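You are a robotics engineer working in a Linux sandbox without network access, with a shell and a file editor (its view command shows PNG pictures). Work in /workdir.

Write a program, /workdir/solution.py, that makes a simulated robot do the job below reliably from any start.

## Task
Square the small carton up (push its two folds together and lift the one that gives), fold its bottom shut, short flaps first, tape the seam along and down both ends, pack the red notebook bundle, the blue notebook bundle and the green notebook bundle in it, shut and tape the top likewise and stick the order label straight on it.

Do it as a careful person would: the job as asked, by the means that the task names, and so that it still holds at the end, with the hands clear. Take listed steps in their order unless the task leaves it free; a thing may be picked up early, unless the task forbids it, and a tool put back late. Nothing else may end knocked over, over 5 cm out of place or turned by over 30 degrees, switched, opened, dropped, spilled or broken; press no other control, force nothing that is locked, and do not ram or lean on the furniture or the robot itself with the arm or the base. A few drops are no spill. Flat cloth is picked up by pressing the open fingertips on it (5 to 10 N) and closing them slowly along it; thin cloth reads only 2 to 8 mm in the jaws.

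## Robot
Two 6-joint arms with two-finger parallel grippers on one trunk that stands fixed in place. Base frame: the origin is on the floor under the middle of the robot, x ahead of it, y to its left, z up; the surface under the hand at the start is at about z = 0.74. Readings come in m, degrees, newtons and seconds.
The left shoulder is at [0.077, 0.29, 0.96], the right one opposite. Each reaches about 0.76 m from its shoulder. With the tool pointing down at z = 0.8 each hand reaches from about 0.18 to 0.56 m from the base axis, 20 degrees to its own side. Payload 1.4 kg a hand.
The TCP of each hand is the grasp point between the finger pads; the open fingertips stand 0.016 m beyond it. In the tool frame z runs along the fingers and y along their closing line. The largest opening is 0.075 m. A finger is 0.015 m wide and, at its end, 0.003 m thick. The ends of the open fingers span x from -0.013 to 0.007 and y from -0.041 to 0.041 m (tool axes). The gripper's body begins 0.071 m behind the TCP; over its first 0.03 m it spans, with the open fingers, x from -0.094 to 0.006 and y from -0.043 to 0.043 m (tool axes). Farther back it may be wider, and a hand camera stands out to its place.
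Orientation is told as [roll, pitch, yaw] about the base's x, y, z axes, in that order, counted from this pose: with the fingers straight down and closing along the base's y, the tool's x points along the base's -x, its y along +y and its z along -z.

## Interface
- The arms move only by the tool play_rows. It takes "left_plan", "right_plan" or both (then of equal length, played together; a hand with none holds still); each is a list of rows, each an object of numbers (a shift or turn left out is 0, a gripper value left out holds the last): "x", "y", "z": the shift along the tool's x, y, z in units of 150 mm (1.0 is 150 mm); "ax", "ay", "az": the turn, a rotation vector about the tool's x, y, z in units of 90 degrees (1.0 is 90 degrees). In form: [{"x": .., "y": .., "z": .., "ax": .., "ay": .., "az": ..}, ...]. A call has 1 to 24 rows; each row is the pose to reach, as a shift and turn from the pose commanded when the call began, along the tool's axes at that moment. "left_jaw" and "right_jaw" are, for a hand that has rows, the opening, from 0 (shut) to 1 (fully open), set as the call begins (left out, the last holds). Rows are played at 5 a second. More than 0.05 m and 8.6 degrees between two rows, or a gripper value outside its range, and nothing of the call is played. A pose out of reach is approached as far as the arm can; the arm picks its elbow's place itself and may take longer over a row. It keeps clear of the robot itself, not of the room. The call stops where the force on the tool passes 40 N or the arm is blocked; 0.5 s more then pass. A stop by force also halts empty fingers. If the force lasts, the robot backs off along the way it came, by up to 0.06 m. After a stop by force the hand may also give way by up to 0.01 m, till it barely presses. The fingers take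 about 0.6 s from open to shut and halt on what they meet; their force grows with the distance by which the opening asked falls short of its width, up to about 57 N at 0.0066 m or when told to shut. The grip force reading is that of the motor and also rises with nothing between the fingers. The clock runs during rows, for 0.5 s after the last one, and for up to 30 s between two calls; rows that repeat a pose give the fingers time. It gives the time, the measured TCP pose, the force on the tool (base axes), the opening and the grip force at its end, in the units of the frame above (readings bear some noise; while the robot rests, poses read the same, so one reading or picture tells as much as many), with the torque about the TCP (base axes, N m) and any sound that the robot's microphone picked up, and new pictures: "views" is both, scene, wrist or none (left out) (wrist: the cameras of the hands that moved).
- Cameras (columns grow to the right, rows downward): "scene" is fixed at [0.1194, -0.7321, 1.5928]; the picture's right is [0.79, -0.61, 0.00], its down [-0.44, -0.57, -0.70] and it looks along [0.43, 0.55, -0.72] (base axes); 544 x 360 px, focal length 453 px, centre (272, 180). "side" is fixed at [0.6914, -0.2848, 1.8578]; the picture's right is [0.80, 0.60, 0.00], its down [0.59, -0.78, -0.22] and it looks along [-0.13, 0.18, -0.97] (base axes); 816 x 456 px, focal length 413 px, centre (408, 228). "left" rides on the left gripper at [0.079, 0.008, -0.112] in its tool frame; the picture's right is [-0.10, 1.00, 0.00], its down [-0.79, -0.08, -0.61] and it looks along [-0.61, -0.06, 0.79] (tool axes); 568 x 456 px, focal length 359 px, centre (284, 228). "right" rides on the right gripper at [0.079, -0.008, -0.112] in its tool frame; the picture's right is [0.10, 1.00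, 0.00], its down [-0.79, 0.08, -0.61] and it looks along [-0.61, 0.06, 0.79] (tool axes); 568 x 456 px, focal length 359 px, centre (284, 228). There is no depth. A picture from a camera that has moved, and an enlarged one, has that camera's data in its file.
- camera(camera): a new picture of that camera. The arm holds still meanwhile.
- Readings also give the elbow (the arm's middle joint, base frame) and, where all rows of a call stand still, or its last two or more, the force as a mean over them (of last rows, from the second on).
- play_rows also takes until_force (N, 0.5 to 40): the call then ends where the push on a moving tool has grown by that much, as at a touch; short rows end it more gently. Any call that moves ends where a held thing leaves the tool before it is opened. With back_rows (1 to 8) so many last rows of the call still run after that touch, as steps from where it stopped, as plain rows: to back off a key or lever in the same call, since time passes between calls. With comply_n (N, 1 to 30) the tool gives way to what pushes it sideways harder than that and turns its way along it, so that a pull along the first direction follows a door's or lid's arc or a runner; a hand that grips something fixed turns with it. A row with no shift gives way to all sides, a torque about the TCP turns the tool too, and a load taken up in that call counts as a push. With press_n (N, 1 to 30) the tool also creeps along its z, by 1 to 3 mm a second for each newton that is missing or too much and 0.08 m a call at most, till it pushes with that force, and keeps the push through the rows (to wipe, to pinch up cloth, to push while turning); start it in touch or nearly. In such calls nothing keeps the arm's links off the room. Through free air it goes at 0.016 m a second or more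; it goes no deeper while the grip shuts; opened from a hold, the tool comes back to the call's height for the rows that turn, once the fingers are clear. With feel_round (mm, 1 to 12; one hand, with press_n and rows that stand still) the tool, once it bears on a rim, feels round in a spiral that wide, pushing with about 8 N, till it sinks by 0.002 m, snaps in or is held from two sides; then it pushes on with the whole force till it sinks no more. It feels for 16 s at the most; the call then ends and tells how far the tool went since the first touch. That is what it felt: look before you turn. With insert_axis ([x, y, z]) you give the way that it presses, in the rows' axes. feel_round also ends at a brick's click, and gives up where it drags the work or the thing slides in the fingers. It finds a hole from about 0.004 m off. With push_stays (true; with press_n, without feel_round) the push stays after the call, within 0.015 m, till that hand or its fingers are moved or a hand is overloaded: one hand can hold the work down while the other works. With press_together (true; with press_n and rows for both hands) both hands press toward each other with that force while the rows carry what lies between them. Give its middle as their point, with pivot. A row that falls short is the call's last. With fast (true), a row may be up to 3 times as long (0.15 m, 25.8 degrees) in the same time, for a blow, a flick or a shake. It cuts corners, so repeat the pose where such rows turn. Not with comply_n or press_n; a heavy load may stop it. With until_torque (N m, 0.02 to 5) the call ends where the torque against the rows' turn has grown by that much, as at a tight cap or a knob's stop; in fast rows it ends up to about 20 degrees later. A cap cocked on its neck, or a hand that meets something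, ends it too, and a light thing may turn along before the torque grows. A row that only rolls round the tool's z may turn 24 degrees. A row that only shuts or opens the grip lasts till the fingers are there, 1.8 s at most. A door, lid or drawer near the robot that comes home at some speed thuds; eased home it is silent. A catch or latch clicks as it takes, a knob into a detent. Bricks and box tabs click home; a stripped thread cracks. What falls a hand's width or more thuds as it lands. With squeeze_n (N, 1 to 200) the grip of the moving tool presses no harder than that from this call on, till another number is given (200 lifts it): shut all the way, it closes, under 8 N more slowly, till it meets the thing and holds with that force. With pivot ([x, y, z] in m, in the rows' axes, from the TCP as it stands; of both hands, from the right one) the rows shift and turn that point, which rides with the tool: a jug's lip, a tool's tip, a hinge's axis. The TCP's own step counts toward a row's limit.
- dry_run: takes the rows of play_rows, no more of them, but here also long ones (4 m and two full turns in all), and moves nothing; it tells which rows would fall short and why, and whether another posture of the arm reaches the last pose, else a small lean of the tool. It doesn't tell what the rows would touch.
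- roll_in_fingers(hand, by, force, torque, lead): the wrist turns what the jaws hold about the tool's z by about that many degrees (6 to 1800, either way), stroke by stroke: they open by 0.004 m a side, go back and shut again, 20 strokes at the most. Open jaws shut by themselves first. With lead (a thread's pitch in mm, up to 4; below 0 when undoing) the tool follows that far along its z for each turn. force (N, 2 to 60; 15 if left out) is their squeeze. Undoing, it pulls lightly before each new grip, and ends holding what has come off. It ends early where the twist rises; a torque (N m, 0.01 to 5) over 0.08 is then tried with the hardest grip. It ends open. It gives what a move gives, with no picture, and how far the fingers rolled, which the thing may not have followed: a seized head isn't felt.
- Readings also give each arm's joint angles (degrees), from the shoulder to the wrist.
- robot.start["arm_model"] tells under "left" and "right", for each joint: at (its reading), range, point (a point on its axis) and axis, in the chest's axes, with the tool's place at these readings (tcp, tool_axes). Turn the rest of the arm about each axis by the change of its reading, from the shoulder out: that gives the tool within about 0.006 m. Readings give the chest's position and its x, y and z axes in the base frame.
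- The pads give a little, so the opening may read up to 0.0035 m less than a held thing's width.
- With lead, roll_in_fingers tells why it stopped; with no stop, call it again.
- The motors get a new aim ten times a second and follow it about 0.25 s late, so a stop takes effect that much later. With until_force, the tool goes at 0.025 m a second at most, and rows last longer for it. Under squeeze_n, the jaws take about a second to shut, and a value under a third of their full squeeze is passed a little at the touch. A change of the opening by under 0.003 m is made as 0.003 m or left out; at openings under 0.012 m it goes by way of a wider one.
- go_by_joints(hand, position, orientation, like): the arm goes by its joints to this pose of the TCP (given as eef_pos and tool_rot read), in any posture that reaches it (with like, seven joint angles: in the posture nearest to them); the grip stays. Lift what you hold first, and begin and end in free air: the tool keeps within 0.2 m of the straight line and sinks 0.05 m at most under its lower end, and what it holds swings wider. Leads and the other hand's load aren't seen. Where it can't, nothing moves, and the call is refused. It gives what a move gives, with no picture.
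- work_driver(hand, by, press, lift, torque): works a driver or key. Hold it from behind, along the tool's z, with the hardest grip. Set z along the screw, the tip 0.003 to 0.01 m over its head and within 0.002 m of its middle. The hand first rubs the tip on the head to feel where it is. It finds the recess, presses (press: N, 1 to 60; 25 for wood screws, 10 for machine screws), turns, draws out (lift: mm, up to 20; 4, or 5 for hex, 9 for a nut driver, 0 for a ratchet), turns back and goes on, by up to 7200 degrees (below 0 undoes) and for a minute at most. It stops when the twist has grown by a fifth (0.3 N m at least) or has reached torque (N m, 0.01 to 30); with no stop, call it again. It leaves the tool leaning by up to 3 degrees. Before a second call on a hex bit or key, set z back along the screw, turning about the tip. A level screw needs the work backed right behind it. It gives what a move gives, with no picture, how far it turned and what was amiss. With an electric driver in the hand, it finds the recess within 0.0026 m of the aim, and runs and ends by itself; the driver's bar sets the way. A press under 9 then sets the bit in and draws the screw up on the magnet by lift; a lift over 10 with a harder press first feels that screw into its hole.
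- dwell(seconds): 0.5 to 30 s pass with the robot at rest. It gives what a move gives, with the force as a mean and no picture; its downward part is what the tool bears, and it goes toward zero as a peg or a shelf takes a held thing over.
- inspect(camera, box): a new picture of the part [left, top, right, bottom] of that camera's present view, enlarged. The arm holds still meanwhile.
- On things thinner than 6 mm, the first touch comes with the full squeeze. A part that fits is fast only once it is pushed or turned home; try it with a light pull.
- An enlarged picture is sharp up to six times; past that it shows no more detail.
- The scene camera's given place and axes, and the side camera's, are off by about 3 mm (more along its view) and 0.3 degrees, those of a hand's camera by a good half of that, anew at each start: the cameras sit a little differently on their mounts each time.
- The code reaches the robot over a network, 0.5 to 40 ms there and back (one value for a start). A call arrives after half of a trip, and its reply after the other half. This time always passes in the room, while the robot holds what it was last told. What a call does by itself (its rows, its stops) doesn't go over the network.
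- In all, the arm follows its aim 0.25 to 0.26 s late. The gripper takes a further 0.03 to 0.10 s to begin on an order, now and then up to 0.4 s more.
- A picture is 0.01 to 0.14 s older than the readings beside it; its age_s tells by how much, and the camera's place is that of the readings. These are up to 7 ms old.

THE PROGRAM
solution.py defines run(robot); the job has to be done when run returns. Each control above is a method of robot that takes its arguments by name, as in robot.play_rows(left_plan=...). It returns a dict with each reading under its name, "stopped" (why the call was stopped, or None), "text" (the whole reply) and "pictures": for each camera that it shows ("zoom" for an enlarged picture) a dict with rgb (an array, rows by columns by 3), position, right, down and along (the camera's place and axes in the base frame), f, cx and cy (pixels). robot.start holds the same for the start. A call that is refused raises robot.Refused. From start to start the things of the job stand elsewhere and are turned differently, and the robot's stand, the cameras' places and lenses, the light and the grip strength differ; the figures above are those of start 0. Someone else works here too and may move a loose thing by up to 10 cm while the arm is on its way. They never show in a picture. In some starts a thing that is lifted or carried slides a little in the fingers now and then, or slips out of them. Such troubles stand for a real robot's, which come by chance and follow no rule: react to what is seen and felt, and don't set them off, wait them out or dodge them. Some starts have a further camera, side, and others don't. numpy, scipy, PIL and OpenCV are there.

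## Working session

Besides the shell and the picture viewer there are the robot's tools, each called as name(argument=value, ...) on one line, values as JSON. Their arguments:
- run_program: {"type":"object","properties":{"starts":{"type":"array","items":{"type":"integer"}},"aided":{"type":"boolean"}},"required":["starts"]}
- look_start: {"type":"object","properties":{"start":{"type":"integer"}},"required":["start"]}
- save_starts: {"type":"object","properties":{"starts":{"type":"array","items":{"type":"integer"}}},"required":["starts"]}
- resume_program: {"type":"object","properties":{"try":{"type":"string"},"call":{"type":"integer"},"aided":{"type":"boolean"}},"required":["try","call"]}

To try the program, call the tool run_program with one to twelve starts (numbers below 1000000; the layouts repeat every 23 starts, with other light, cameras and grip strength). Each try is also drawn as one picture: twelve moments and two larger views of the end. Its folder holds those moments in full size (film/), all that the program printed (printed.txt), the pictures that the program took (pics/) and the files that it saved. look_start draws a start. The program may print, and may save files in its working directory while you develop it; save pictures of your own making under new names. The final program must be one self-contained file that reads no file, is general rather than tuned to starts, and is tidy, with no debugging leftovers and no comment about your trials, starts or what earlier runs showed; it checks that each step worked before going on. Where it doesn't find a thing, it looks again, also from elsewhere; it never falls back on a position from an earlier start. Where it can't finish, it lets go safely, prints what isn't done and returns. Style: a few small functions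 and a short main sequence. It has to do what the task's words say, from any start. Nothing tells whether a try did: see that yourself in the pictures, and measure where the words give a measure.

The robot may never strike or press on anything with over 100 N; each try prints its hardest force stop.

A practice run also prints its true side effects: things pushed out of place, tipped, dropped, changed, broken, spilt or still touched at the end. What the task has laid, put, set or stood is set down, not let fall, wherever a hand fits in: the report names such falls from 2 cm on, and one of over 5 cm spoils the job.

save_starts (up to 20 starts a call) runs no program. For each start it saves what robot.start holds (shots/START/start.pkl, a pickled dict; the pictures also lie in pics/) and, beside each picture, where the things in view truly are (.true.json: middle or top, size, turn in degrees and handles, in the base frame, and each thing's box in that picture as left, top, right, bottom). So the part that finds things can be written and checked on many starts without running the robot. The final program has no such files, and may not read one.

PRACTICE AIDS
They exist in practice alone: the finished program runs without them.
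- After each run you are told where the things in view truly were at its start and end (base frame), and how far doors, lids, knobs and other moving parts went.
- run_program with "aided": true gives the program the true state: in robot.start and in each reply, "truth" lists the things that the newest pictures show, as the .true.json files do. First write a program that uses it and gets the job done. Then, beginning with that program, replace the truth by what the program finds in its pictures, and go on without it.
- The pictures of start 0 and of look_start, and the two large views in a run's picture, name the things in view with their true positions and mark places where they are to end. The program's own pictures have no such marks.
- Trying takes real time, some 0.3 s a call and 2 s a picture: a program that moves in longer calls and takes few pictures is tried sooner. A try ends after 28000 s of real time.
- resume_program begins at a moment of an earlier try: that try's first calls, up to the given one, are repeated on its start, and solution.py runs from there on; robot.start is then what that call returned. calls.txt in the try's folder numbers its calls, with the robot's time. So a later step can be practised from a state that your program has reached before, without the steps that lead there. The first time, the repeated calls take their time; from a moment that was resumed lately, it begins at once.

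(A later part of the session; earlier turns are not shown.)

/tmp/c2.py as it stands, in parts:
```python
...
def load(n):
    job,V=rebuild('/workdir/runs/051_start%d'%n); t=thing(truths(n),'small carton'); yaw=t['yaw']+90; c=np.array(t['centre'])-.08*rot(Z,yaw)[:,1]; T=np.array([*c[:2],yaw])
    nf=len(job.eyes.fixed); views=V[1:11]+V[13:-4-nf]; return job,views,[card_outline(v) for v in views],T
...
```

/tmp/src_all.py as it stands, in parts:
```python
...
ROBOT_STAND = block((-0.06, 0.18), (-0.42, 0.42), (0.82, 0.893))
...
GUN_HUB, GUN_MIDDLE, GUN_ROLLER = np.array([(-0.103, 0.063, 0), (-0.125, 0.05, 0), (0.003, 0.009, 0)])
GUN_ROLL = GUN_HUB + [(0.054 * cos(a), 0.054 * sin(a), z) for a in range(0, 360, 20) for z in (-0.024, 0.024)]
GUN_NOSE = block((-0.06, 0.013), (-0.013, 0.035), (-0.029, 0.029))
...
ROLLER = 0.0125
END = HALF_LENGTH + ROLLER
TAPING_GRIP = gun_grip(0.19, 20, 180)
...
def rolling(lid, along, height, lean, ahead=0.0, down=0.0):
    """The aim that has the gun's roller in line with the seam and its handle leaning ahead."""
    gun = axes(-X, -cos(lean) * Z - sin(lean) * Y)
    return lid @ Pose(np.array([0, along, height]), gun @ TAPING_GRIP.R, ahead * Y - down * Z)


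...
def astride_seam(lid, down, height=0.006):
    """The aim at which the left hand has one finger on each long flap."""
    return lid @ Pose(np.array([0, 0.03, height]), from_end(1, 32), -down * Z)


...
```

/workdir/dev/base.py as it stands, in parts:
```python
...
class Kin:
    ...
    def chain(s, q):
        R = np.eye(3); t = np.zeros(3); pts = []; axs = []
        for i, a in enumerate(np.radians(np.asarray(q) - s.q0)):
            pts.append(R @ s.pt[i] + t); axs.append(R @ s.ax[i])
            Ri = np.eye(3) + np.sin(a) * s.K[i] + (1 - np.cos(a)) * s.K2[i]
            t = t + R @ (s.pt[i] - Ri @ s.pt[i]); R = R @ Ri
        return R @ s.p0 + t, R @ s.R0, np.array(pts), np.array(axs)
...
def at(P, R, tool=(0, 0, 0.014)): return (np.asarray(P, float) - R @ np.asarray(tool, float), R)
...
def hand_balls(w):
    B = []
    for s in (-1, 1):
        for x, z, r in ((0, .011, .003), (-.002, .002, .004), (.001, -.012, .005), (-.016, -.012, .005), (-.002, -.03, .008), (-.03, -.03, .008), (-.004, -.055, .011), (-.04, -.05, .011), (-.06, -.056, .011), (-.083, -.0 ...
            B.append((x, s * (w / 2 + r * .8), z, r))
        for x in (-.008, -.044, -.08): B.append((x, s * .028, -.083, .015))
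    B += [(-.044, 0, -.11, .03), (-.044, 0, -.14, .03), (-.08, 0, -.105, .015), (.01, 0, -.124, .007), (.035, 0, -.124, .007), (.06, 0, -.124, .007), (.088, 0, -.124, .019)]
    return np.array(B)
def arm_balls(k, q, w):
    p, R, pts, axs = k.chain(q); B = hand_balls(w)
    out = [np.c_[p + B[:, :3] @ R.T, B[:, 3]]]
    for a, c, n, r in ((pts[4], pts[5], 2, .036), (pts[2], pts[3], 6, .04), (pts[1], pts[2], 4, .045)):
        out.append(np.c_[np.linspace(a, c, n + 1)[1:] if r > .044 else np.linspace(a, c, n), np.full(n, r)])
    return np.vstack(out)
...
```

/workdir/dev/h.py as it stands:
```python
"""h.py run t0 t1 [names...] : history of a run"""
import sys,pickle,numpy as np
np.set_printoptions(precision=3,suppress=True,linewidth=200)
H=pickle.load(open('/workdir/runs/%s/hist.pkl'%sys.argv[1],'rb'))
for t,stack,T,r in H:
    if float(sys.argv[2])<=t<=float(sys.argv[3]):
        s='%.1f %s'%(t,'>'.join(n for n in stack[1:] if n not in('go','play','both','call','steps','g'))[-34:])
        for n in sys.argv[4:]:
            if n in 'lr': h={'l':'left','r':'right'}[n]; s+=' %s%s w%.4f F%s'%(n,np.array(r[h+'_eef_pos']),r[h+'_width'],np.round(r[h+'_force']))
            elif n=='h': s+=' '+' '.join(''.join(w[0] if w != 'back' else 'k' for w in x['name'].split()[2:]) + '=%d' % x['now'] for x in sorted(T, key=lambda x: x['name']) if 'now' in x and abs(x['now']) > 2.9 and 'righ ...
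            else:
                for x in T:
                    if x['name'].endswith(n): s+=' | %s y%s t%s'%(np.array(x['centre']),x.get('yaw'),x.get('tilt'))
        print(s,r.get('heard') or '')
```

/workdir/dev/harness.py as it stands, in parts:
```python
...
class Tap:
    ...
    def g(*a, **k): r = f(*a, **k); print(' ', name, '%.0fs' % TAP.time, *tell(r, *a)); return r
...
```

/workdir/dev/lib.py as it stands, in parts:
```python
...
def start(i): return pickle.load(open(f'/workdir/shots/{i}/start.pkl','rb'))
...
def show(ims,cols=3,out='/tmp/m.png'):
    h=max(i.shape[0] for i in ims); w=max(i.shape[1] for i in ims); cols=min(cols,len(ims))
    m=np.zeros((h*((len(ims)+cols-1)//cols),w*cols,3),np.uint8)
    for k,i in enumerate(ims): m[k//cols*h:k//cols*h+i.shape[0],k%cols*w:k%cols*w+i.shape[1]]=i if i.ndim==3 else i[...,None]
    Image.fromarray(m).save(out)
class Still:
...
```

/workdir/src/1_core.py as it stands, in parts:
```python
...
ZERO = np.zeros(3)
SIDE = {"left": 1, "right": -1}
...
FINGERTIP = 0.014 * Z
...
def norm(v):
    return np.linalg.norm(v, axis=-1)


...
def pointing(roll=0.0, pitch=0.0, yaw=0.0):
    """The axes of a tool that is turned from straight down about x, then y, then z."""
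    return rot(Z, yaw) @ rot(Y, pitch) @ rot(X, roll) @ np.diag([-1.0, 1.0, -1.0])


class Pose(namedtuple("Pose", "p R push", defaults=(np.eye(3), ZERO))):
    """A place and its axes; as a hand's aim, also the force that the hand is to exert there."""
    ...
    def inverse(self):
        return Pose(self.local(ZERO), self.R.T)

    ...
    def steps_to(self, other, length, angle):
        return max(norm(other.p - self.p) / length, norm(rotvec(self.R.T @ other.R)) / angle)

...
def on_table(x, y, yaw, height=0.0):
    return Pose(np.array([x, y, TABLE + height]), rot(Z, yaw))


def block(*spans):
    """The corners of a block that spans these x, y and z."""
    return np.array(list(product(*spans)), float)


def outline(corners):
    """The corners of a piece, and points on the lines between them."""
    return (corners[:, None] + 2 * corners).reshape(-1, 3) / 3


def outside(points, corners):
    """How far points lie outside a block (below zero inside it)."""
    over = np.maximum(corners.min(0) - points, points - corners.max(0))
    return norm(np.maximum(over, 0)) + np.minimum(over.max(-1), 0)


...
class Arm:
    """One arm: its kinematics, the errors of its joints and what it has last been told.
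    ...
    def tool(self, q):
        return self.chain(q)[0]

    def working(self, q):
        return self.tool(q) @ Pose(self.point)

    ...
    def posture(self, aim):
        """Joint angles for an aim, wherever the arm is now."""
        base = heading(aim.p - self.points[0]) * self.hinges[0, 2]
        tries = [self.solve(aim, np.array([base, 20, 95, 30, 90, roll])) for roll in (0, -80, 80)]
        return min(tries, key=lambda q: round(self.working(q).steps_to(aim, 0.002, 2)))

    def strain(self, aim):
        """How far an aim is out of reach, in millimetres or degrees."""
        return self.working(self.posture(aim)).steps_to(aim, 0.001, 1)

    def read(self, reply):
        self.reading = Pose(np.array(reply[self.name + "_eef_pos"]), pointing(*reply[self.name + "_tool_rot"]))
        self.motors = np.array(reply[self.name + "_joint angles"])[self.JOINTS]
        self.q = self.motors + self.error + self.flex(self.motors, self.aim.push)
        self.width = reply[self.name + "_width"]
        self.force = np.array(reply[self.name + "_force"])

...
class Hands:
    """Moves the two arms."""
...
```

View /tmp/m.png

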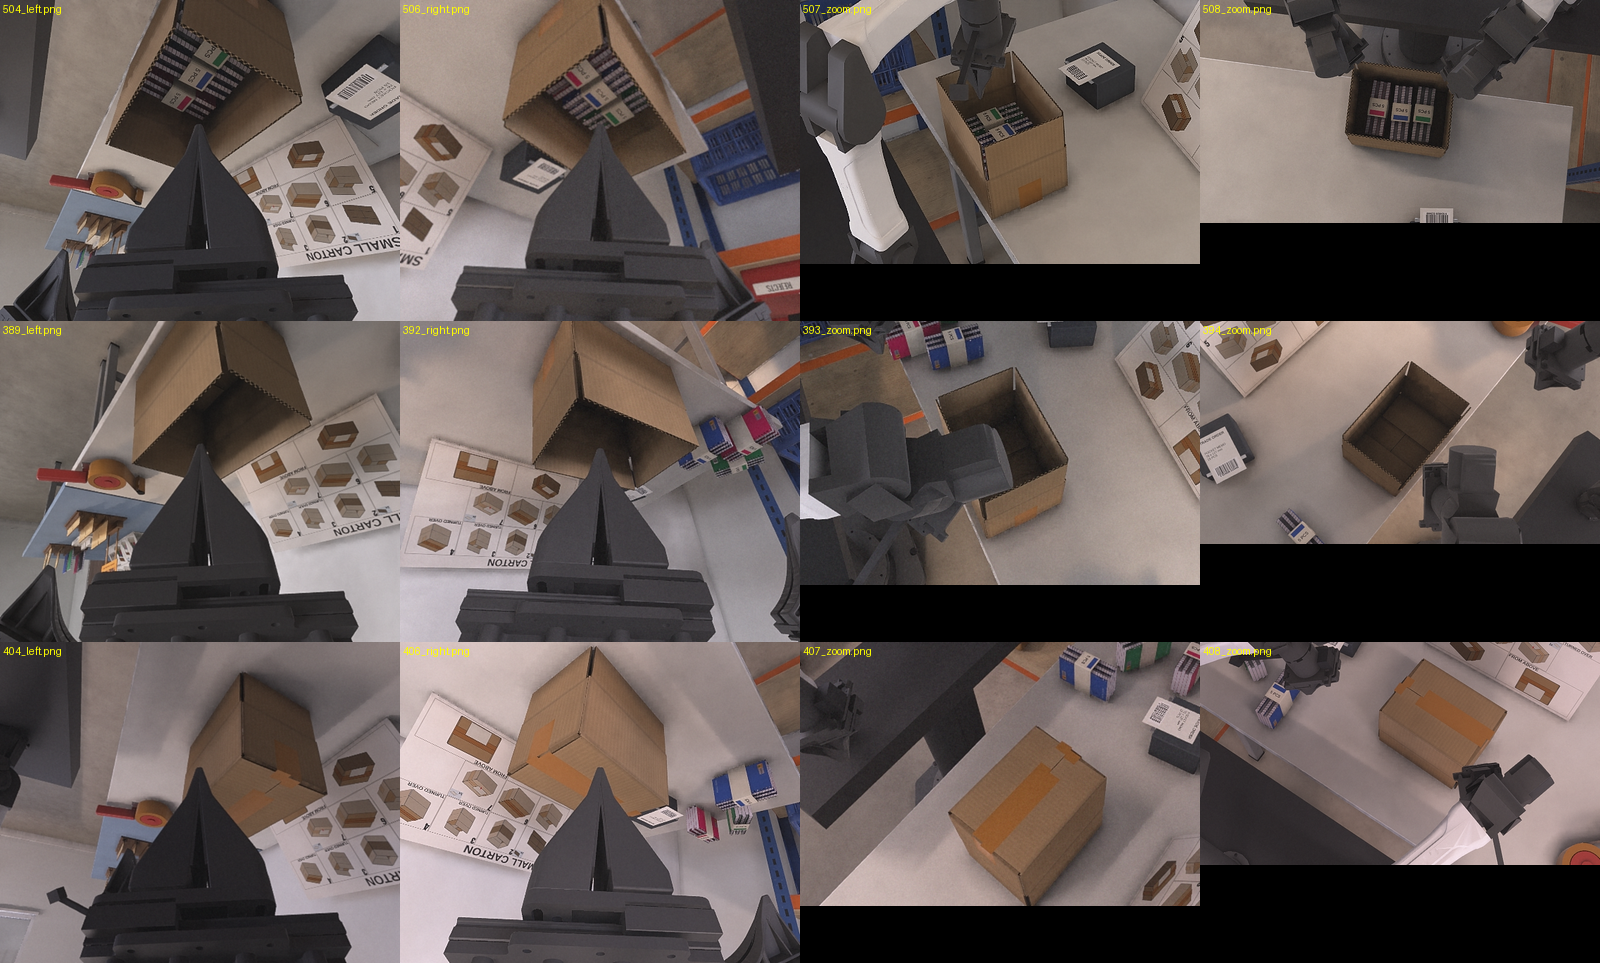

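```bash
cd /workdir && for s in 111 107 110 105; do echo "## $s"; grep -E '^(wall|top|far|edge|cut) ' runs/075_start$s/log.txt | sed -E 's/(rip,? ?)+//g; s/ kbf.*rbf=[0-9]+//; s/\. / /g; s/\.\]/]/g; s/  +/ /g' | cut -c1-150 | head -10; done; python3 dev/h.py 075_start107 805 816 l bundle | cut -c1-230
```

```text
## 111
wall aim [ -0 -126 -58] read [ 3 -127 -56] true [ 2 -128 -50] n [-1 -0.01 -0.03] lean 3 c [ 1 -2 -58] 
wall aim [ -0 -126 -35] read [ 2 -127 -39] true [ -0 -129 -32] n [-1 0 -0.02] lean 3 c [ 1 -2 -58] 
wall aim [ -0 -126 -12] read [ 1 -127 -13] true [ -1 -128 -5] n [-1 0 -0.02] lean 3 c [ 1 -2 -58] 
top aim [ 0 -55 12] read [ -5 -70 6] true [ -9 -72 14] n [-1 0.01 0 ] lean 5 c [ 0 -2 -58] 
far aim [-0 95 12] read [-2 91 8] true [-7 95 13] n [-1 -0.01 0 ] lean 45 c [ 1 -2 -58] 
edge aim [ -0 132 -22] read [ 3 123 -12] true [ -3 126 -6] n [-1 -0.01 -0.02] lean 48 c [ 1 -2 -58] 
wall aim [ 0 126 -22] read [ 3 115 -11] true [ -2 119 -5] n [-1 0.02 -0.03] lean 46 c [ 5 -10 -58] snap, 
wall aim [ 0 126 -40] read [ 10 125 -29] true [ 6 128 -22] n [-1 -0.01 -0.05] lean 45 c [ 5 2 -58] 
wall aim [ 0 126 -58] read [ 11 126 -48] true [ 8 130 -40] n [-1 -0.02 -0.05] lean 44 c [ 5 3 -58] 
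cut aim [ 30 216 -70] read [ 32 206 -68] true [ 27 209 -61] n [-1 -0.01 -0.02] lean 17 c [ 5 3 -58] 
## 107
wall aim [ 0 -126 -58] read [ 5 -125 -58] true [ 12 -125 -52] n [-1 -0.02 -0.04] lean 3 c [ 5 2 -58] 
wall aim [ -0 -126 -35] read [ 5 -127 -41] true [ 12 -125 -35] n [-1 -0 -0.03] lean 3 c [ 5 1 -58] 
wall aim [ -0 -126 -12] read [ 5 -126 -19] true [ 13 -124 -12] n [-1 0 -0.03] lean 3 c [ 5 1 -58] 
top aim [ 0 -55 12] read [ 3 -79 8] true [ 9 -83 13] n [-1 0.02 -0.03] lean 7 c [ 4 0 -58] 
far aim [-0 95 12] read [-0 94 10] true [ 6 93 13] n [-1 -0.01 -0.01] lean 46 c [ 4 -0 -58] 
edge aim [ 0 132 -22] read [ 5 130 -15] true [ 12 131 -11] n [-1 -0.01 -0.05] lean 48 c [ 4 0 -58] 
wall aim [ -0 126 -22] read [ 9 121 -10] true [ 14 123 -8] n [-1 0.01 -0.07] lean 45 c [ 8 -5 -58] 
wall aim [ -0 126 -40] read [ 14 126 -27] true [ 19 127 -24] n [-1 -0 -0.08] lean 44 c [ 8 -0 -58] 
wall aim [ -0 126 -58] read [ 15 126 -46] true [ 20 127 -43] n [-1 -0.01 -0.07] lean 44 c [ 7 -0 -58] 
cut aim [ 26 195 -67] read [ 26 195 -67] true [ 35 195 -64] n [-1 -0.01 -0.05] lean 21 c [ 8 0 -58] 
## 110
wall aim [ 0 -126 -58] read [ 3 -124 -58] true [ 13 -122 -58] n [-1 -0.01 -0.08] lean 3 c [ 5 4 -58] 
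wall aim [ 0 -126 -35] read [ 3 -126 -40] true [ 14 -124 -40] n [-1 -0 -0.07] lean 3 c [ 5 1 -58] 
wall aim [ -0 -126 -12] read [ 2 -127 -16] true [ 14 -125 -16] n [-1 -0 -0.08] lean 4 c [ 5 1 -58] 
top aim [ 0 -55 12] read [ 2 -104 13] true [ 11 -106 13] n [-1 0.04 -0.08] lean 11 c [ 5 1 -58] 
far aim [-0 95 12] read [-1 96 13] true [10 97 12] n [-1 -0.04 -0.06] lean 45 c [ 5 3 -58] 
edge aim [ 0 132 -22] read [ 1 136 -19] true [ 11 136 -17] n [-1 -0.04 -0.07] lean 47 c [ 5 3 -58] 
wall aim [ 0 126 -22] read [ 4 127 -17] true [ 13 130 -17] n [-1 -0.01 -0.1 ] lean 44 c [ 6 2 -58] 
wall aim [ 0 126 -40] read [ 7 128 -34] true [ 17 130 -33] n [-0.99 -0.03 -0.1 ] lean 44 c [ 6 2 -58] 
wall aim [ 0 126 -58] read [ 7 129 -52] true [ 17 131 -53] n [-0.99 -0.03 -0.1 ] lean 43 c [ 6 2 -58] 
cut aim [ 7 166 -69] read [ 7 166 -69] true [ 20 168 -71] n [-1 -0.03 -0.08] lean 29 c [ 6 2 -58] 
## 105
wall aim [ 0 -126 -58] read [ 7 -124 -55] true [ -2 -125 -53] n [-1 -0.01 -0.01] lean 3 c [ -3 -0 -58] 
wall aim [ -0 -126 -35] read [ 5 -126 -39] true [ -3 -125 -37] n [-1 -0 -0] lean 3 c [ -3 -2 -58] 
wall aim [ -0 -126 -12] read [ 6 -127 -18] true [ -2 -127 -16] n [-1 0 0] lean 4 c [ -3 -3 -58] 
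top aim [ -0 -55 12] read [ 3 -72 11] true [ -5 -76 13] n [-1 0.02 -0 ] lean 6 c [ -3 -3 -58] 
far aim [-0 95 12] read [-1 90 10] true [-5 91 12] n [-1 0.02 -0.01] lean 46 c [ -3 -3 -58] 
edge aim [ -0 132 -22] read [ 2 129 -18] true [ -2 127 -13] n [-1 0.03 -0.03] lean 48 c [ -3 -3 -58] 
wall aim [ 0 126 -22] read [ 3 119 -20] true [ -1 119 -16] n [-1 0.03 -0.03] lean 46 c [ -0 -8 -58] 
wall aim [ 0 126 -40] read [ 10 126 -33] true [ 5 127 -30] n [-1 0.02 -0.05] lean 44 c [ -0 -1 -58] 
wall aim [ 0 126 -58] read [ 10 126 -53] true [ 6 126 -49] n [-1 0.02 -0.05] lean 44 c [ -0 -1 -58] 
cut aim [ 30 216 -70] read [ 29 212 -73] true [ 27 210 -70] n [-1 0.01 -0.01] lean 17 c [ -0 -1 -58] snap
805.3 espite_slips>pack>take_bundle>pick l[0.362 0.173 0.879] w0.0700 F[-1. -2.  2.] | [ 0.374 -0.083  0.794] y89.0 t0 | [ 0.371 -0.03   0.79 ] y-91.0 t0 | [0.377 0.184 0.786] y104.0 t0 
806.1 slips>pack>take_bundle>pick>settle l[0.363 0.173 0.878] w0.0700 F[ 0. -1.  2.] | [ 0.374 -0.083  0.794] y89.0 t0 | [ 0.371 -0.03   0.79 ] y-91.0 t0 | [0.377 0.184 0.786] y104.0 t0 
806.8 slips>pack>take_bundle>pick>settle l[0.363 0.175 0.878] w0.0700 F[ 1. -1.  1.] | [ 0.374 -0.083  0.794] y89.0 t0 | [ 0.371 -0.03   0.79 ] y-91.0 t0 | [0.377 0.184 0.786] y104.0 t0 
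807.8 espite_slips>pack>take_bundle>pick l[0.363 0.175 0.829] w0.0700 F[-0. -0.  3.] | [ 0.374 -0.083  0.794] y89.0 t0 | [ 0.371 -0.03   0.79 ] y-91.0 t0 | [0.377 0.184 0.786] y104.0 t0 
809.3 e_slips>pack>take_bundle>pick>grip l[0.362 0.176 0.827] w0.0436 F[ 0. -0.  2.] | [ 0.374 -0.083  0.794] y89.0 t0 | [ 0.371 -0.03   0.79 ] y-91.0 t0 | [0.377 0.185 0.787] y104.0 t1 
811.3 pack_bundles>despite_slips>pack l[0.362 0.176 0.938] w0.0000 F[-0. -0.  0.] | [ 0.374 -0.083  0.794] y89.0 t0 | [ 0.371 -0.03   0.79 ] y-91.0 t0 | [0.37  0.188 0.786] y105.0 t0 
812.1 pack_bundles>despite_slips l[0.36  0.179 0.958] w0.0000 F[-0. -1. -3.] | [ 0.374 -0.083  0.794] y89.0 t0 | [ 0.371 -0.03   0.79 ] y-91.0 t0 | [0.37  0.188 0.786] y105.0 t0 
814.0 d_bundle>seek>look_down>look>swing l[0.284 0.207 1.04 ] w0.0000 F[ 2.  1. -0.] | [ 0.374 -0.083  0.794] y89.0 t0 | [ 0.371 -0.03   0.79 ] y-91.0 t0 | [0.37  0.188 0.786] y105.0 t0 
```

```bash
cd /workdir && for s in 104 105 106 107 108 109 110 111; do echo "$s $(grep -A2 '^turned' runs/075_start$s/log.txt | grep find_carton | awk '{printf "%s %s %s  ",$3,$4,$5}')"; done; python3 dev/h.py 075_start107 414 436 l r | cut -c1-160; python3 dev/h.py 075_start110 433 445 l r | cut -c1-160;  python3 dev/h.py 075_start111 400 409 r; python3 dev/h.py 075_start106 166 172 l r h; python3 dev/h.py 075_start104 273 276 l r; python3 dev/h.py 075_start107 453 455 l r;python3 dev/h.py 075_start108 119 123 l r
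```

```text
104 (0.442 -0.110 45.0)  (0.398 -0.163 0.8)  
105 (0.442 -0.107 45.1)  (0.393 -0.159 2.0)  
106 (0.461 -0.107 46.0)  (0.483 -0.163 -1.5)  
107 (0.439 -0.107 44.0)  (0.483 -0.146 34.5)  (0.473 -0.143 42.5)  (0.486 -0.147 44.0)  
108 (0.439 -0.106 45.0)  (0.388 -0.159 -2.3)  
109 (0.425 -0.104 41.0)  (0.465 -0.161 24.8)  
110 (0.426 -0.104 39.8)  (0.380 -0.159 -1.8)  
111 (0.438 -0.105 44.5)  (0.383 -0.160 1.0)  (0.453 -0.121 44.0)  (0.479 -0.198 -2.5)  
414.7 ttom>tape>tape_seam_and_second_end l[ 0.447 -0.023  0.945] w0.0000 F[ 0. -0. 20.] r[ 0.513 -0.172  1.12 ] w0.0218 F[ 4. -1.  2.] 
417.9 ttom>tape>tape_seam_and_second_end l[ 0.447 -0.023  0.945] w0.0000 F[ 0. -1. 21.] r[0.319 0.034 1.084] w0.0218 F[-0. -2.  1.] rip, rip, rip
421.0 ttom>tape>tape_seam_and_second_end l[ 0.447 -0.023  0.945] w0.0000 F[ 0. -0. 21.] r[0.294 0.064 1.059] w0.0218 F[-2.  0. -1.] 
422.1 ttom>tape>tape_seam_and_second_end l[ 0.45  -0.024  0.945] w0.0000 F[ 1. -1. 21.] r[0.307 0.052 1.067] w0.0218 F[-4.  4. -4.] rip
423.2 ttom>tape>tape_seam_and_second_end l[ 0.45  -0.024  0.945] w0.0000 F[ 1.  0. 20.] r[0.31  0.052 1.052] w0.0218 F[-6.  4. -3.] 
424.4 ttom>tape>tape_seam_and_second_end l[ 0.45  -0.024  0.945] w0.0000 F[ 1. -1. 20.] r[0.31  0.053 1.034] w0.0218 F[-5.  5. -1.] 
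427.3 ttom>tape>tape_seam_and_second_end l[ 0.45  -0.024  0.945] w0.0000 F[ 1.  0. 20.] r[0.321 0.061 1.041] w0.0218 F[-3. -3. -5.] 
431.8 ttom>tape>tape_seam_and_second_end l[ 0.45  -0.024  0.945] w0.0000 F[ 0. -0. 20.] r[ 0.539 -0.34   1.173] w0.0218 F[ -9.   6. -11.] snap
433.3 ttom>tape>tape_seam_and_second_end l[ 0.444 -0.024  0.952] w0.0000 F[-10.   4.   1.] r[ 0.54  -0.34   1.174] w0.0218 F[-5.  4. -8.] 
433.9 ttom>tape>tape_seam_and_second_end l[ 0.438 -0.019  0.943] w0.0000 F[ 1. -0. 20.] r[0.275 0.092 1.075] w0.0218 F[-0.  5. -3.] 
434.9 ttom>tape>tape_seam_and_second_end l[ 0.438 -0.019  0.943] w0.0000 F[ 1. -0. 20.] r[0.287 0.079 1.081] w0.0218 F[-6. 10. -3.] rip
436.0 ttom>tape>tape_seam_and_second_end l[ 0.438 -0.019  0.943] w0.0000 F[ 1. -1. 20.] r[0.289 0.08  1.065] w0.0218 F[-3.  5. -2.] 
437.2 ttom>tape>tape_seam_and_second_end l[ 0.438 -0.019  0.943] w0.0000 F[ 0. -0. 21.] r[0.289 0.08  1.046] w0.0218 F[-5.  5.  1.] 
439.3 ttom>tape>tape_seam_and_second_end l[ 0.438 -0.019  0.943] w0.0000 F[-0. -0. 20.] r[0.296 0.079 1.05 ] w0.0218 F[-1. -3. -6.] 
443.9 ttom>tape>tape_seam_and_second_end l[ 0.438 -0.019  0.943] w0.0000 F[ 0. -1. 21.] r[ 0.503 -0.343  1.175] w0.0218 F[-4.  5. -9.] snap
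400.3 ttom>tape>tape_seam_and_second_end r[ 0.493 -0.168  1.15 ] w0.0218 F[4. 0. 4.] rip
403.4 ttom>tape>tape_seam_and_second_end r[0.285 0.045 1.115] w0.0218 F[0. 1. 1.] rip, rip
406.6 ttom>tape>tape_seam_and_second_end r[0.258 0.072 1.091] w0.0218 F[-0.  3. -2.] 
407.8 ttom>tape>tape_seam_and_second_end r[0.27  0.06  1.095] w0.0218 F[-5.  9. -3.] snap, rip
408.9 ttom>tape>tape_seam_and_second_end r[0.275 0.059 1.08 ] w0.0218 F[-6.  7. -2.] rip
166.9 e_up>open_flat>open_up>touch_folds l[ 0.424 -0.002  0.772] w0.0000 F[-0.  0.  3.] r[ 0.431 -0.435  0.767] w0.0080 F[ 0. -0.  1.]  
169.3 e_up>open_flat>open_up>touch_folds l[ 0.42  -0.002  0.753] w0.0000 F[-7. 10. 10.] r[ 0.434 -0.427  0.756] w0.0080 F[ -1. -12.   8.]  
170.2 e_up>open_flat>open_up>touch_folds l[ 0.417 -0.005  0.754] w0.0000 F[-2.  2.  0.] r[ 0.435 -0.421  0.757] w0.0080 F[ 2. -3. -1.]  
172.0 square_up>open_flat>open_up l[ 0.417 -0.042  0.78 ] w0.0000 F[-1.  0. -1.] r[ 0.425 -0.382  0.796] w0.0080 F[-3.  4.  0.]  
273.1 stand_upside_down>carry_by_flaps l[0.376 0.066 0.993] w0.0024 F[ 4. -3.  4.] r[ 0.369 -0.159  0.994] w0.0027 F[2. 1. 5.] 
275.1 stand_upside_down>carry_by_flaps l[0.376 0.067 0.993] w0.0396 F[-0.  0.  0.] r[ 0.37  -0.159  0.992] w0.0396 F[0. 1. 2.] 
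454.4 ind_carton>carton_views>look>swing l[0.331 0.07  1.035] w0.0000 F[ 8. -5.  5.] r[ 0.33  -0.663  0.884] w0.0749 F[ 0.  1. -2.] 
120.8 square_up>slide_flat>touch_folds l[ 0.482 -0.035  0.751] w0.0000 F[-7.  9.  9.] r[ 0.261 -0.385  0.754] w0.0037 F[ -9. -12.  22.] 
121.5 square_up>slide_flat>touch_folds l[ 0.473 -0.051  0.751] w0.0000 F[1. 2. 7.] r[ 0.261 -0.385  0.754] w0.0037 F[ -9. -13.  21.] 
```

```bash
cd /workdir && grep -n -A16 'def arm_balls' dev/base.py | cut -c1-220; grep -n 'BODY *=' dev/base.py; cat > /tmp/g.py <<'E'
import sys; sys.path.insert(0,'/workdir/dev')
from lib import *
import base
A=Hands(Still(start(2)))
GUNB = np.array([(0, 0, n, .014) for n in (-.016, .016)] + [(-.03, .018, 0, .028), (-.103, .063, 0, .056)] + [(a, .0435, 0, .018) for a in (-.17, -.2, -.23, -.255, -.278)])
def balls(a,q,w):
    k=type('K',(),{'chain':lambda _,q:(lambda t,p,x:(t.p,t.R,p,x))(*a.chain(q))})(); return base.arm_balls(k,q,w)
def gap(P,Q):
    d=norm(P[:,None,:3]-Q[None,:,:3])-P[:,None,3]-Q[None,:,3]; return round(d.min()*1e3),*map(int,np.unravel_index(d.argmin(),d.shape))
def gaps(ql,qr,wl=0):
    L,R=balls(A.left,ql,wl),balls(A.right,qr,.022); G=A.right.tool(qr)@Pose(FINGERTIP)@TAPING_GRIP.inverse(); GB=np.c_[G.at(GUNB[:,:3]),GUNB[:,3]]
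    return gap(L,R),gap(L,GB)
if __name__=='__main__':
  for s in range(104,112):
    H=pickle.load(open('/workdir/runs/075_start%d/hist.pkl'%s,'rb'))
    G=[(t,*gaps(*(np.array(r[h+'_joint angles'])[Arm.JOINTS] for h in SIDE),r['left_width'])) for t,st,T,r in H if 'tape_seam_and_second_end' in st]
    print(s,min(G,key=lambda g:g[1])[:2],min(G,key=lambda g:g[2])[::2])
E
python3 /tmp/g.py
```

```text
166:def arm_balls(k, q, w):
167-    p, R, pts, axs = k.chain(q); B = hand_balls(w)
168-    out = [np.c_[p + B[:, :3] @ R.T, B[:, 3]]]
169-    for a, c, n, r in ((pts[4], pts[5], 2, .036), (pts[2], pts[3], 6, .04), (pts[1], pts[2], 4, .045)):
170-        out.append(np.c_[np.linspace(a, c, n + 1)[1:] if r > .044 else np.linspace(a, c, n), np.full(n, r)])
171-    return np.vstack(out)
172-def box_gap(B, box):
173-    c, R, half = box; d = np.abs((B[:, :3] - c) @ R) - half
174-    return np.linalg.norm(np.maximum(d, 0), axis=1) + np.minimum(d.max(1), 0) - B[:, 3]
175-BODY = (np.array([.06, 0, .855]), np.eye(3), np.array([.12, .42, .04]))
176-def margin(k, q): return min((q - k.lim[:, 0]).min(), (k.lim[:, 1] - q).min())
177-def gun_grasp(s, tau, a=-0.205, deep=0.005):
178-    """tool pose in the gun frame (a,b,n)"""
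179-    z = np.array([np.sin(np.radians(tau)), 0, -np.cos(np.radians(tau))]); return np.array([a, 0.0435, 0]) + deep * z, frame_y(z, s * Y)
180-def gun_pose(P, d, lean):
181-    """roller at P, travelling along d, handle leaning ahead by lean"""
182-    c, s = np.cos(np.radians(lean)), np.sin(np.radians(lean)); a = -Z * c - d * s; b = -d * c + Z * s
175:BODY = (np.array([.06, 0, .855]), np.eye(3), np.array([.12, .42, .04]))
104 (422.7, (79, 44, 22)) (429.1, (31, 32, 3))
105 (439.7, (56, 36, 22)) (439.7, (25, 32, 3))
106 (436.2, (75, 37, 16)) (436.2, (34, 10, 3))
107 (427.3, (56, 37, 22)) (565.2, (15, 10, 3))
108 (411.5, (64, 36, 22)) (411.5, (34, 32, 3))
109 (429.1, (57, 44, 22)) (429.1, (27, 44, 8))
110 (433.9, (35, 44, 22)) (433.9, (16, 36, 8))
111 (553.8, (66, 12, 17)) (574.3, (16, 12, 3))
```

```bash
cd /workdir && cat > dev/draw.py <<'E'
import cv2, numpy as np
def draw(groups, S=620):
    """groups: list of (balls, colour); top view and view from behind"""
    ims=[]
    for f in (lambda b:((.42-b[1])*S,(.66-b[0])*S), lambda b:((.42-b[1])*S,(1.36-b[2])*S)):
        im=np.full((400,520,3),255,np.uint8)
        for B,c in groups:
            for b in B: cv2.circle(im,tuple(map(int,f(b))),max(1,int(b[3]*S)),c,1)
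        ims.append(im)
    return np.vstack(ims)
E
cat > /tmp/g2.py <<'E'
exec(open('/tmp/g.py').read().split("if __name__")[0]); from draw import draw
print(base.hand_balls(0)[[10,12,16,17,22,32]])
H=pickle.load(open('/workdir/runs/075_start107/hist.pkl','rb')); ims=[]
for t,st,T,r in H:
    if round(t,1) in (414.7,421.0,427.3):
        ql,qr=(np.array(r[h+'_joint angles'])[Arm.JOINTS] for h in SIDE); print(ql,qr)
        G=A.right.tool(qr)@Pose(FINGERTIP)@TAPING_GRIP.inverse(); C=on_table(.439,-.107,44).at(outline(block((-.084,.084),(-.114,.114),(0,.19))))
        ims.append(draw([(balls(A.left,ql,0),(0,0,255)),(balls(A.right,qr,.02),(0,150,0)),(np.c_[G.at(GUNB[:,:3]),GUNB[:,3]],(255,0,0)),(np.c_[C,0*C[:,0]+.003],(0,0,0))]))
show(ims)
E
python3 /tmp/g2.py
```

```text
[[-0.008  -0.028  -0.083   0.015 ]
 [-0.08   -0.028  -0.083   0.015 ]
 [-0.016   0.004  -0.012   0.005 ]
 [-0.002   0.0064 -0.03    0.008 ]
 [-0.083   0.0088 -0.064   0.011 ]
 [ 0.088   0.     -0.124   0.019 ]]
[26.8 41.  67.2 45.8 44.6 -8.5] [  5.3   5.   90.2  23.2  54.6 -16.3]
[26.7 41.  67.3 45.8 44.5 -8.4] [ 75.   -0.6 119.   -6.1 133.5 -32.9]
[26.7 41.  67.3 44.7 44.4 -8.4] [ 63.7  -2.7 118.1  -0.8 113.9  -9.4]
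```

View /tmp/m.png

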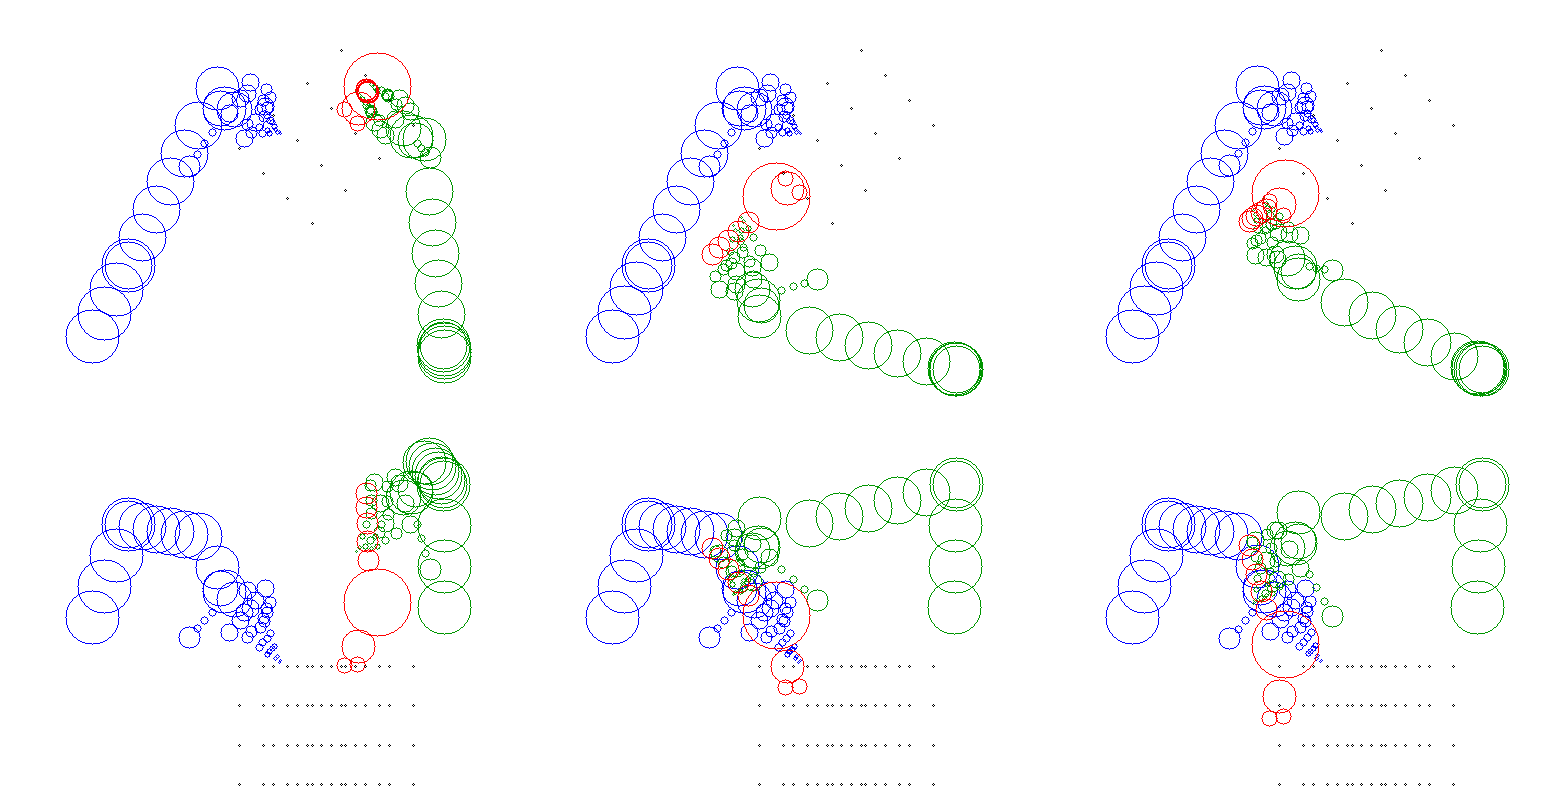

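```bash
cd /workdir && cat > /tmp/g3.py <<'E'
exec(open('/tmp/g.py').read().split("if __name__")[0])
TR=np.array([(0,0,z,.06) for z in np.arange(.9,1.4,.05)])
def path(lid):
    return [rolling(lid,*w) for w in ((-END-.02,-.058,2),(-END,.022,5),(-.055,ROLLER,2),(.04,ROLLER,15),(.07,ROLLER,30),(.095,ROLLER,44),(END+.008,.012,48),(END,-.066,44),(END+.02,-.07,32),(END+.055,-.07,24),(END+.09,-.07,15),(END+.05,.04,15))]
def evalu(x,y,yaw,L):
    out=[]
    for h in (.194,.114):
        lid=on_table(x,y,yaw,h); W=path(lid); Q=[A.right.posture(w) for w in W]; sr=max(A.right.working(q).steps_to(w,.001,1) for q,w in zip(Q,W))
        tr_=min(gap(TR,balls(A.right,q,.02))[0] for q in Q); sa=A.left.strain(astride_seam(lid,0,.085))
        st=min(outside((w@TAPING_GRIP._replace(p=ZERO).inverse()@Pose(-GUN_ROLLER)).at(np.vstack([GUN_NOSE,GUN_ROLL])),ROBOT_STAND).min() for w in W)
        ga=gaps(A.left.posture(astride_seam(lid,0)),Q[2],.066)
        s='sr%2d trunk%3d stand%3d astride %d %d|'%(sr,tr_,st*1e3,sa,min(g[0] for g in ga))
        for l in L:
            aim=Pose(lid.at([.06,.05,.004]),pointing(*l)); ql=A.left.posture(aim); G=[gaps(ql,q) for q in Q[2:]]
            s+=' %d/%d/%d'%(A.left.strain(aim),min(g[0][0] for g in G),min(g[1][0] for g in G))
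        out.append(s)
    return out
if __name__=='__main__':
  L=[(-45,-30,-32),(-55,-30,-32),(-60,-30,-20),(-60,-45,-20),(-55,-10,-20),(-55,-45,-45)]
  for x,y,yaw in [(.43,-.105,42),(.46,-.12,45),(.46,-.16,45),(.46,-.12,55),(.48,-.12,55),(.48,-.16,55),(.46,-.2,50),(.5,-.12,62)]:
    print((x,y,yaw),*evalu(x,y,yaw,L),sep='\n   ')
E
python3 /tmp/g3.py
```

```text
(0.43, -0.105, 42)
   sr 0 trunk 60 stand 64 astride 0 7| 0/57/25 0/57/26 0/57/25 0/57/25 0/58/26 0/58/26
   sr 2 trunk 61 stand 58 astride 0 7| 0/57/25 0/57/26 0/57/25 0/57/25 0/58/26 0/58/26
(0.46, -0.12, 45)
   sr 0 trunk 91 stand 84 astride 2 7| 0/57/25 0/58/26 0/57/26 0/57/25 0/58/26 0/58/26
   sr 4 trunk 89 stand 80 astride 0 7| 0/57/25 0/58/26 0/57/26 0/57/25 0/58/26 0/58/26
(0.46, -0.16, 45)
   sr 0 trunk109 stand 84 astride 7 7| 0/57/25 0/58/26 0/57/26 0/57/25 1/58/26 1/58/26
   sr 7 trunk104 stand 80 astride 0 7| 0/57/25 0/58/26 0/57/25 0/57/25 0/58/26 0/58/26
(0.46, -0.12, 55)
   sr 0 trunk107 stand 61 astride 3 7| 0/57/25 0/58/26 0/58/26 0/58/25 0/58/26 0/58/26
   sr 8 trunk106 stand 55 astride 0 7| 0/57/25 0/58/26 0/58/26 0/58/25 0/58/26 0/58/26
(0.48, -0.12, 55)
   sr 0 trunk125 stand 80 astride 5 7| 0/57/25 0/58/26 0/58/26 0/58/25 0/58/26 1/58/26
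   sr 7 trunk117 stand 75 astride 0 7| 0/57/25 0/58/26 0/58/26 0/58/25 0/58/26 0/58/26
(0.48, -0.16, 55)
   sr 0 trunk148 stand 80 astride 11 12| 0/57/25 0/58/26 0/58/26 0/58/25 2/58/26 2/58/26
   sr 9 trunk139 stand 75 astride 2 7| 0/57/26 0/58/26 0/58/26 0/58/26 0/58/27 0/58/27
(0.46, -0.2, 50)
   sr 2 trunk142 stand 72 astride 14 18| 0/57/25 0/58/26 0/58/26 0/57/25 2/58/26 1/58/26
   sr11 trunk136 stand 67 astride 5 7| 0/57/30 0/58/30 0/58/30 0/57/30 0/58/31 0/58/31
(0.5, -0.12, 62)
   sr 0 trunk153 stand 86 astride 8 7| 0/57/26 0/58/26 0/58/26 0/58/26 2/58/26 2/59/26
   sr 6 trunk148 stand 82 astride 0 7| 0/57/26 0/58/26 0/58/26 0/58/26 0/58/26 0/59/26
```

```bash
cd /workdir && sed -i 's/G=\[gaps(ql,q) for q in Q\[2:\]\]/G=[gaps2(ql,q) for q in Q[2:]]/' /tmp/g3.py && cat >> /tmp/g3h.py <<'E'
def gaps2(ql,qr):
    L,R=balls(A.left,ql,0),balls(A.right,qr,.022); G=A.right.tool(qr)@Pose(FINGERTIP)@TAPING_GRIP.inverse(); GB=np.c_[G.at(GUNB[:,:3]),GUNB[:,3]]
    return gap(L[35:],R),gap(L[35:],GB)
E
sed -i '1a exec(open("/tmp/g3h.py").read())' /tmp/g3.py; python3 /tmp/g3.py
```

```text
(0.43, -0.105, 42)
   sr 0 trunk 60 stand 64 astride 0 7| 0/130/109 0/134/111 0/140/115 0/134/108 0/130/109 0/131/110
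   sr 2 trunk 61 stand 58 astride 0 7| 0/150/124 0/153/130 0/152/126 0/142/112 0/152/127 0/151/127
(0.46, -0.12, 45)
   sr 0 trunk 91 stand 84 astride 2 7| 0/133/111 0/137/113 0/147/121 0/143/116 0/134/110 0/136/112
   sr 4 trunk 89 stand 80 astride 0 7| 0/152/125 0/153/128 0/157/130 0/150/119 0/150/125 0/149/125
(0.46, -0.16, 45)
   sr 0 trunk109 stand 84 astride 7 7| 0/141/116 0/148/122 0/156/129 0/153/123 1/149/121 1/152/123
   sr 7 trunk104 stand 80 astride 0 7| 0/156/129 0/160/134 0/163/135 0/155/125 0/157/130 0/159/132
(0.46, -0.12, 55)
   sr 0 trunk107 stand 61 astride 3 7| 0/169/140 0/175/146 0/182/151 0/177/145 0/173/143 0/174/145
   sr 8 trunk106 stand 55 astride 0 7| 0/180/152 0/188/159 0/189/158 0/177/148 0/187/157 0/188/157
(0.48, -0.12, 55)
   sr 0 trunk125 stand 80 astride 5 7| 0/162/135 0/169/138 0/178/147 0/175/143 0/167/137 1/169/139
   sr 7 trunk117 stand 75 astride 0 7| 0/175/147 0/180/152 0/185/155 0/177/146 0/178/148 0/177/148
(0.48, -0.16, 55)
   sr 0 trunk148 stand 80 astride 11 12| 0/171/140 0/179/148 0/186/155 0/179/150 2/181/149 2/183/151
   sr 9 trunk139 stand 75 astride 2 7| 0/181/151 0/188/158 0/192/160 0/179/152 0/185/154 0/187/156
(0.46, -0.2, 50)
   sr 2 trunk142 stand 72 astride 14 18| 0/167/135 0/177/146 0/181/150 0/172/144 2/178/147 1/180/149
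   sr11 trunk136 stand 67 astride 5 7| 0/175/146 0/185/153 0/186/153 0/172/145 0/181/152 0/184/154
(0.5, -0.12, 62)
   sr 0 trunk153 stand 86 astride 8 7| 0/181/150 0/188/155 0/198/164 0/189/161 2/188/156 2/189/158
   sr 6 trunk148 stand 82 astride 0 7| 0/189/161 0/197/165 0/203/171 0/189/163 0/194/161 0/193/161
```

```bash
cd /workdir && echo "A.right.carry(FINGERTIP + TAPING_GRIP.local(GUN_ROLLER))" >> /tmp/g3h.py; sed -i "s/return gap(L\[35:\],R),gap(L\[35:\],GB)/return gap(L,R),gap(L[35:],GB),gap(L[:35],GB)/" /tmp/g3h.py; sed -i "s|' %d/%d/%d'%(A.left.strain(aim),min(g\[0\]\[0\] for g in G),min(g\[1\]\[0\] for g in G))|' %d/%d/%d/%d'%(A.left.strain(aim),*np.array(G)[:,:,0].min(0))|" /tmp/g3.py; python3 /tmp/g3.py
```

```text
(0.43, -0.105, 42)
   sr 0 trunk  2 stand 64 astride 0 47| 0/46/23/27 0/59/30/28 0/57/36/28 0/63/36/28 0/64/36/28 0/65/40/29
   sr 0 trunk  3 stand 58 astride 0 47| 0/52/37/27 0/53/34/28 0/60/46/28 0/66/50/28 0/53/33/28 0/55/34/29
(0.46, -0.12, 45)
   sr 0 trunk 28 stand 84 astride 2 47| 0/65/41/27 0/75/54/28 0/73/52/28 0/77/52/28 0/74/55/28 0/78/59/29
   sr 0 trunk 28 stand 80 astride 0 47| 0/68/44/27 0/72/45/28 0/78/58/28 0/84/59/28 0/73/46/28 0/76/49/29
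(0.46, -0.16, 45)
   sr 0 trunk 39 stand 84 astride 7 47| 0/81/66/27 0/89/74/28 0/95/74/28 0/92/72/28 1/91/76/28 1/93/78/29
   sr 0 trunk 41 stand 80 astride 0 47| 0/86/59/27 0/93/63/28 0/100/73/28 0/97/72/28 0/96/66/28 0/98/68/29
(0.46, -0.12, 55)
   sr 0 trunk 25 stand 61 astride 3 47| 0/109/85/28 0/117/95/28 0/123/99/28 0/120/97/28 0/115/95/28 0/115/97/29
   sr 0 trunk 27 stand 55 astride 0 47| 0/111/89/28 0/123/98/28 0/129/101/28 0/124/97/28 0/120/98/28 0/123/100/29
(0.48, -0.12, 55)
   sr 0 trunk 45 stand 80 astride 5 47| 0/103/83/28 0/110/92/28 0/119/97/28 0/117/95/28 0/111/90/28 1/114/92/29
   sr 0 trunk 47 stand 75 astride 0 47| 0/109/87/28 0/121/91/28 0/127/99/28 0/121/96/28 0/117/93/28 0/118/97/29
(0.48, -0.16, 55)
   sr 0 trunk 60 stand 80 astride 11 52| 0/113/87/28 0/126/99/28 0/131/104/28 0/127/99/28 2/116/100/28 2/123/102/29
   sr 0 trunk 62 stand 75 astride 2 47| 0/113/91/28 0/129/103/28 0/135/105/28 0/127/99/28 0/120/102/28 0/123/104/29
(0.46, -0.2, 50)
   sr 0 trunk 55 stand 72 astride 14 58| 0/109/83/28 0/122/97/28 0/123/101/28 0/121/93/28 2/104/99/28 1/122/100/29
   sr 0 trunk 56 stand 67 astride 5 47| 0/113/87/28 0/126/99/28 0/123/101/28 0/124/93/28 0/108/101/28 0/122/103/29
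(0.5, -0.12, 62)
   sr 2 trunk 74 stand 86 astride 8 48| 0/111/94/28 0/128/104/29 0/139/110/29 0/129/109/29 2/132/105/28 2/123/108/29
   sr 0 trunk 76 stand 82 astride 0 47| 0/111/98/28 0/128/108/29 0/139/112/29 0/129/109/29 0/136/106/28 0/123/108/29
```

```bash
cd /workdir && cat > /tmp/g4.py <<'E'
import sys; sys.path.insert(0,'/workdir/dev')
from lib import *
A=Hands(Still(start(2)))
P=[(.38,-.05,0),(.43,-.09,26),(.475,-.125,53),(.49,-.17,53),(.37,-.16,0),(.41,-.3,10),(.48,-.05,0),(.48,-.25,10)]
for name,side in SIDE.items():
  for roll,pitch in product((18,28,40),(0,-15,-30,-45)):
    print(name,roll,pitch,*[' '.join('%2d'%A[name].strain(on_table(*p,h)@Pose(side*.1175*Y,pointing(-side*roll,pitch))) for p in P)+' |' for h in (.166,.086,.26)])
E
python3 /tmp/g4.py
```

```text
left 18 0  0  0  0  0  0  7  0 11 |  0  0  0  0  0  3  0  6 |  0  0  0  0  0 16  9 19 |
left 18 -15  0  0  0  0  0  1  0  3 |  0  0  0  0  0  0  0  0 |  0  0  0  1  0 10  0 12 |
left 18 -30  0  0  0  0  0  0  0  0 |  0  0  0  0  0  0  0  0 |  0  0  0  5  0  4  0  4 |
left 18 -45  0  0  0  0  0  0  0  0 |  0  0  0  0  0  0  0  0 |  0  0  2  7  0  0  0  0 |
left 28 0  0  0  0  0  0  0  0  3 |  0  0  0  0  0  0  0  0 |  0  0  0  0  0  7  4 11 |
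left 28 -15  0  0  0  0  0  0  0  0 |  0  0  0  0  0  0  0  0 |  0  0  0  0  0  2  0  4 |
left 28 -30  0  0  0  0  0  0  0  0 |  0  0  0  0  0  0  0  0 |  0  0  0  0  0  0  0  0 |
left 28 -45  0  0  0  0  0  0  0  0 |  0  0  0  0  0  0  0  0 |  0  0  0  0  0  0  0  0 |
left 40 0  0  0  0  0  0  0  0  0 |  0  0  0  0  0  0  0  0 |  0  0  0  0  0  0  0  2 |
left 40 -15  0  0  0  0  0  0  0  0 |  0  0  0  0  0  0  0  0 |  0  0  0  0  0  0  0  0 |
left 40 -30  0  0  0  0  0  0  0  0 |  0  0  0  0  0  0  0  0 |  0  0  0  0  0  0  0  0 |
left 40 -45  0  0  0  0  0  0  0  0 |  0  0  0  0  0  0  0  0 |  0  0  0  0  0  0  0  0 |
right 18 0  0  4 24 27  0  1  0  7 |  0  0 19 21  0  0  0  0 |  0 16 35 37  1 15  7 19 |
right 18 -15  0  0 14 17  0  0  0  0 |  0  0  8 11  0  0  0  0 |  0  2 24 27  0  3  0  6 |
right 18 -30  0  0  4  8  0  0  0  0 |  0  0  0  3  0  0  0  0 |  0  0 13 17  0  0  0  0 |
right 18 -45  0  0  0  0  0  0  0  0 |  0  0  0  0  0  0  0  0 |  0  0  3  8  0  0  0  0 |
right 28 0  0  7 31 34  0  7  0 11 |  0  0 25 28  0  0  0  4 |  0 18 42 46  2 20  5 22 |
right 28 -15  0  0 21 24  0  0  0  0 |  0  0 16 19  0  0  0  0 |  0  6 30 34  0  9  0 10 |
right 28 -30  0  0 12 16  0  0  0  0 |  0  0  7 11  0  0  0  0 |  0  0 20 24  0  0  0  0 |
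right 28 -45  0  0  4  9  0  0  0  0 |  0  0  0  5  0  0  0  0 |  0  0 12 16  0  0  0  0 |
right 40 0  0 11 40 42  0 14  0 16 |  0  4 33 37  0  6  0  9 |  0 21 49 52  4 26  3 26 |
right 40 -15  0  0 29 33  0  5  0  5 |  0  0 25 29  0  0  0  0 |  0 10 38 42  0 17  0 15 |
right 40 -30  0  0 21 26  0  0  0  0 |  0  0 17 22  0  0  0  0 |  0  0 29 34  0  8  0  5 |
right 40 -45  0  0 14 19  0  0  0  0 |  0  0 11 16  0  0  0  0 |  0  0 21 26  0  2  0  0 |
```

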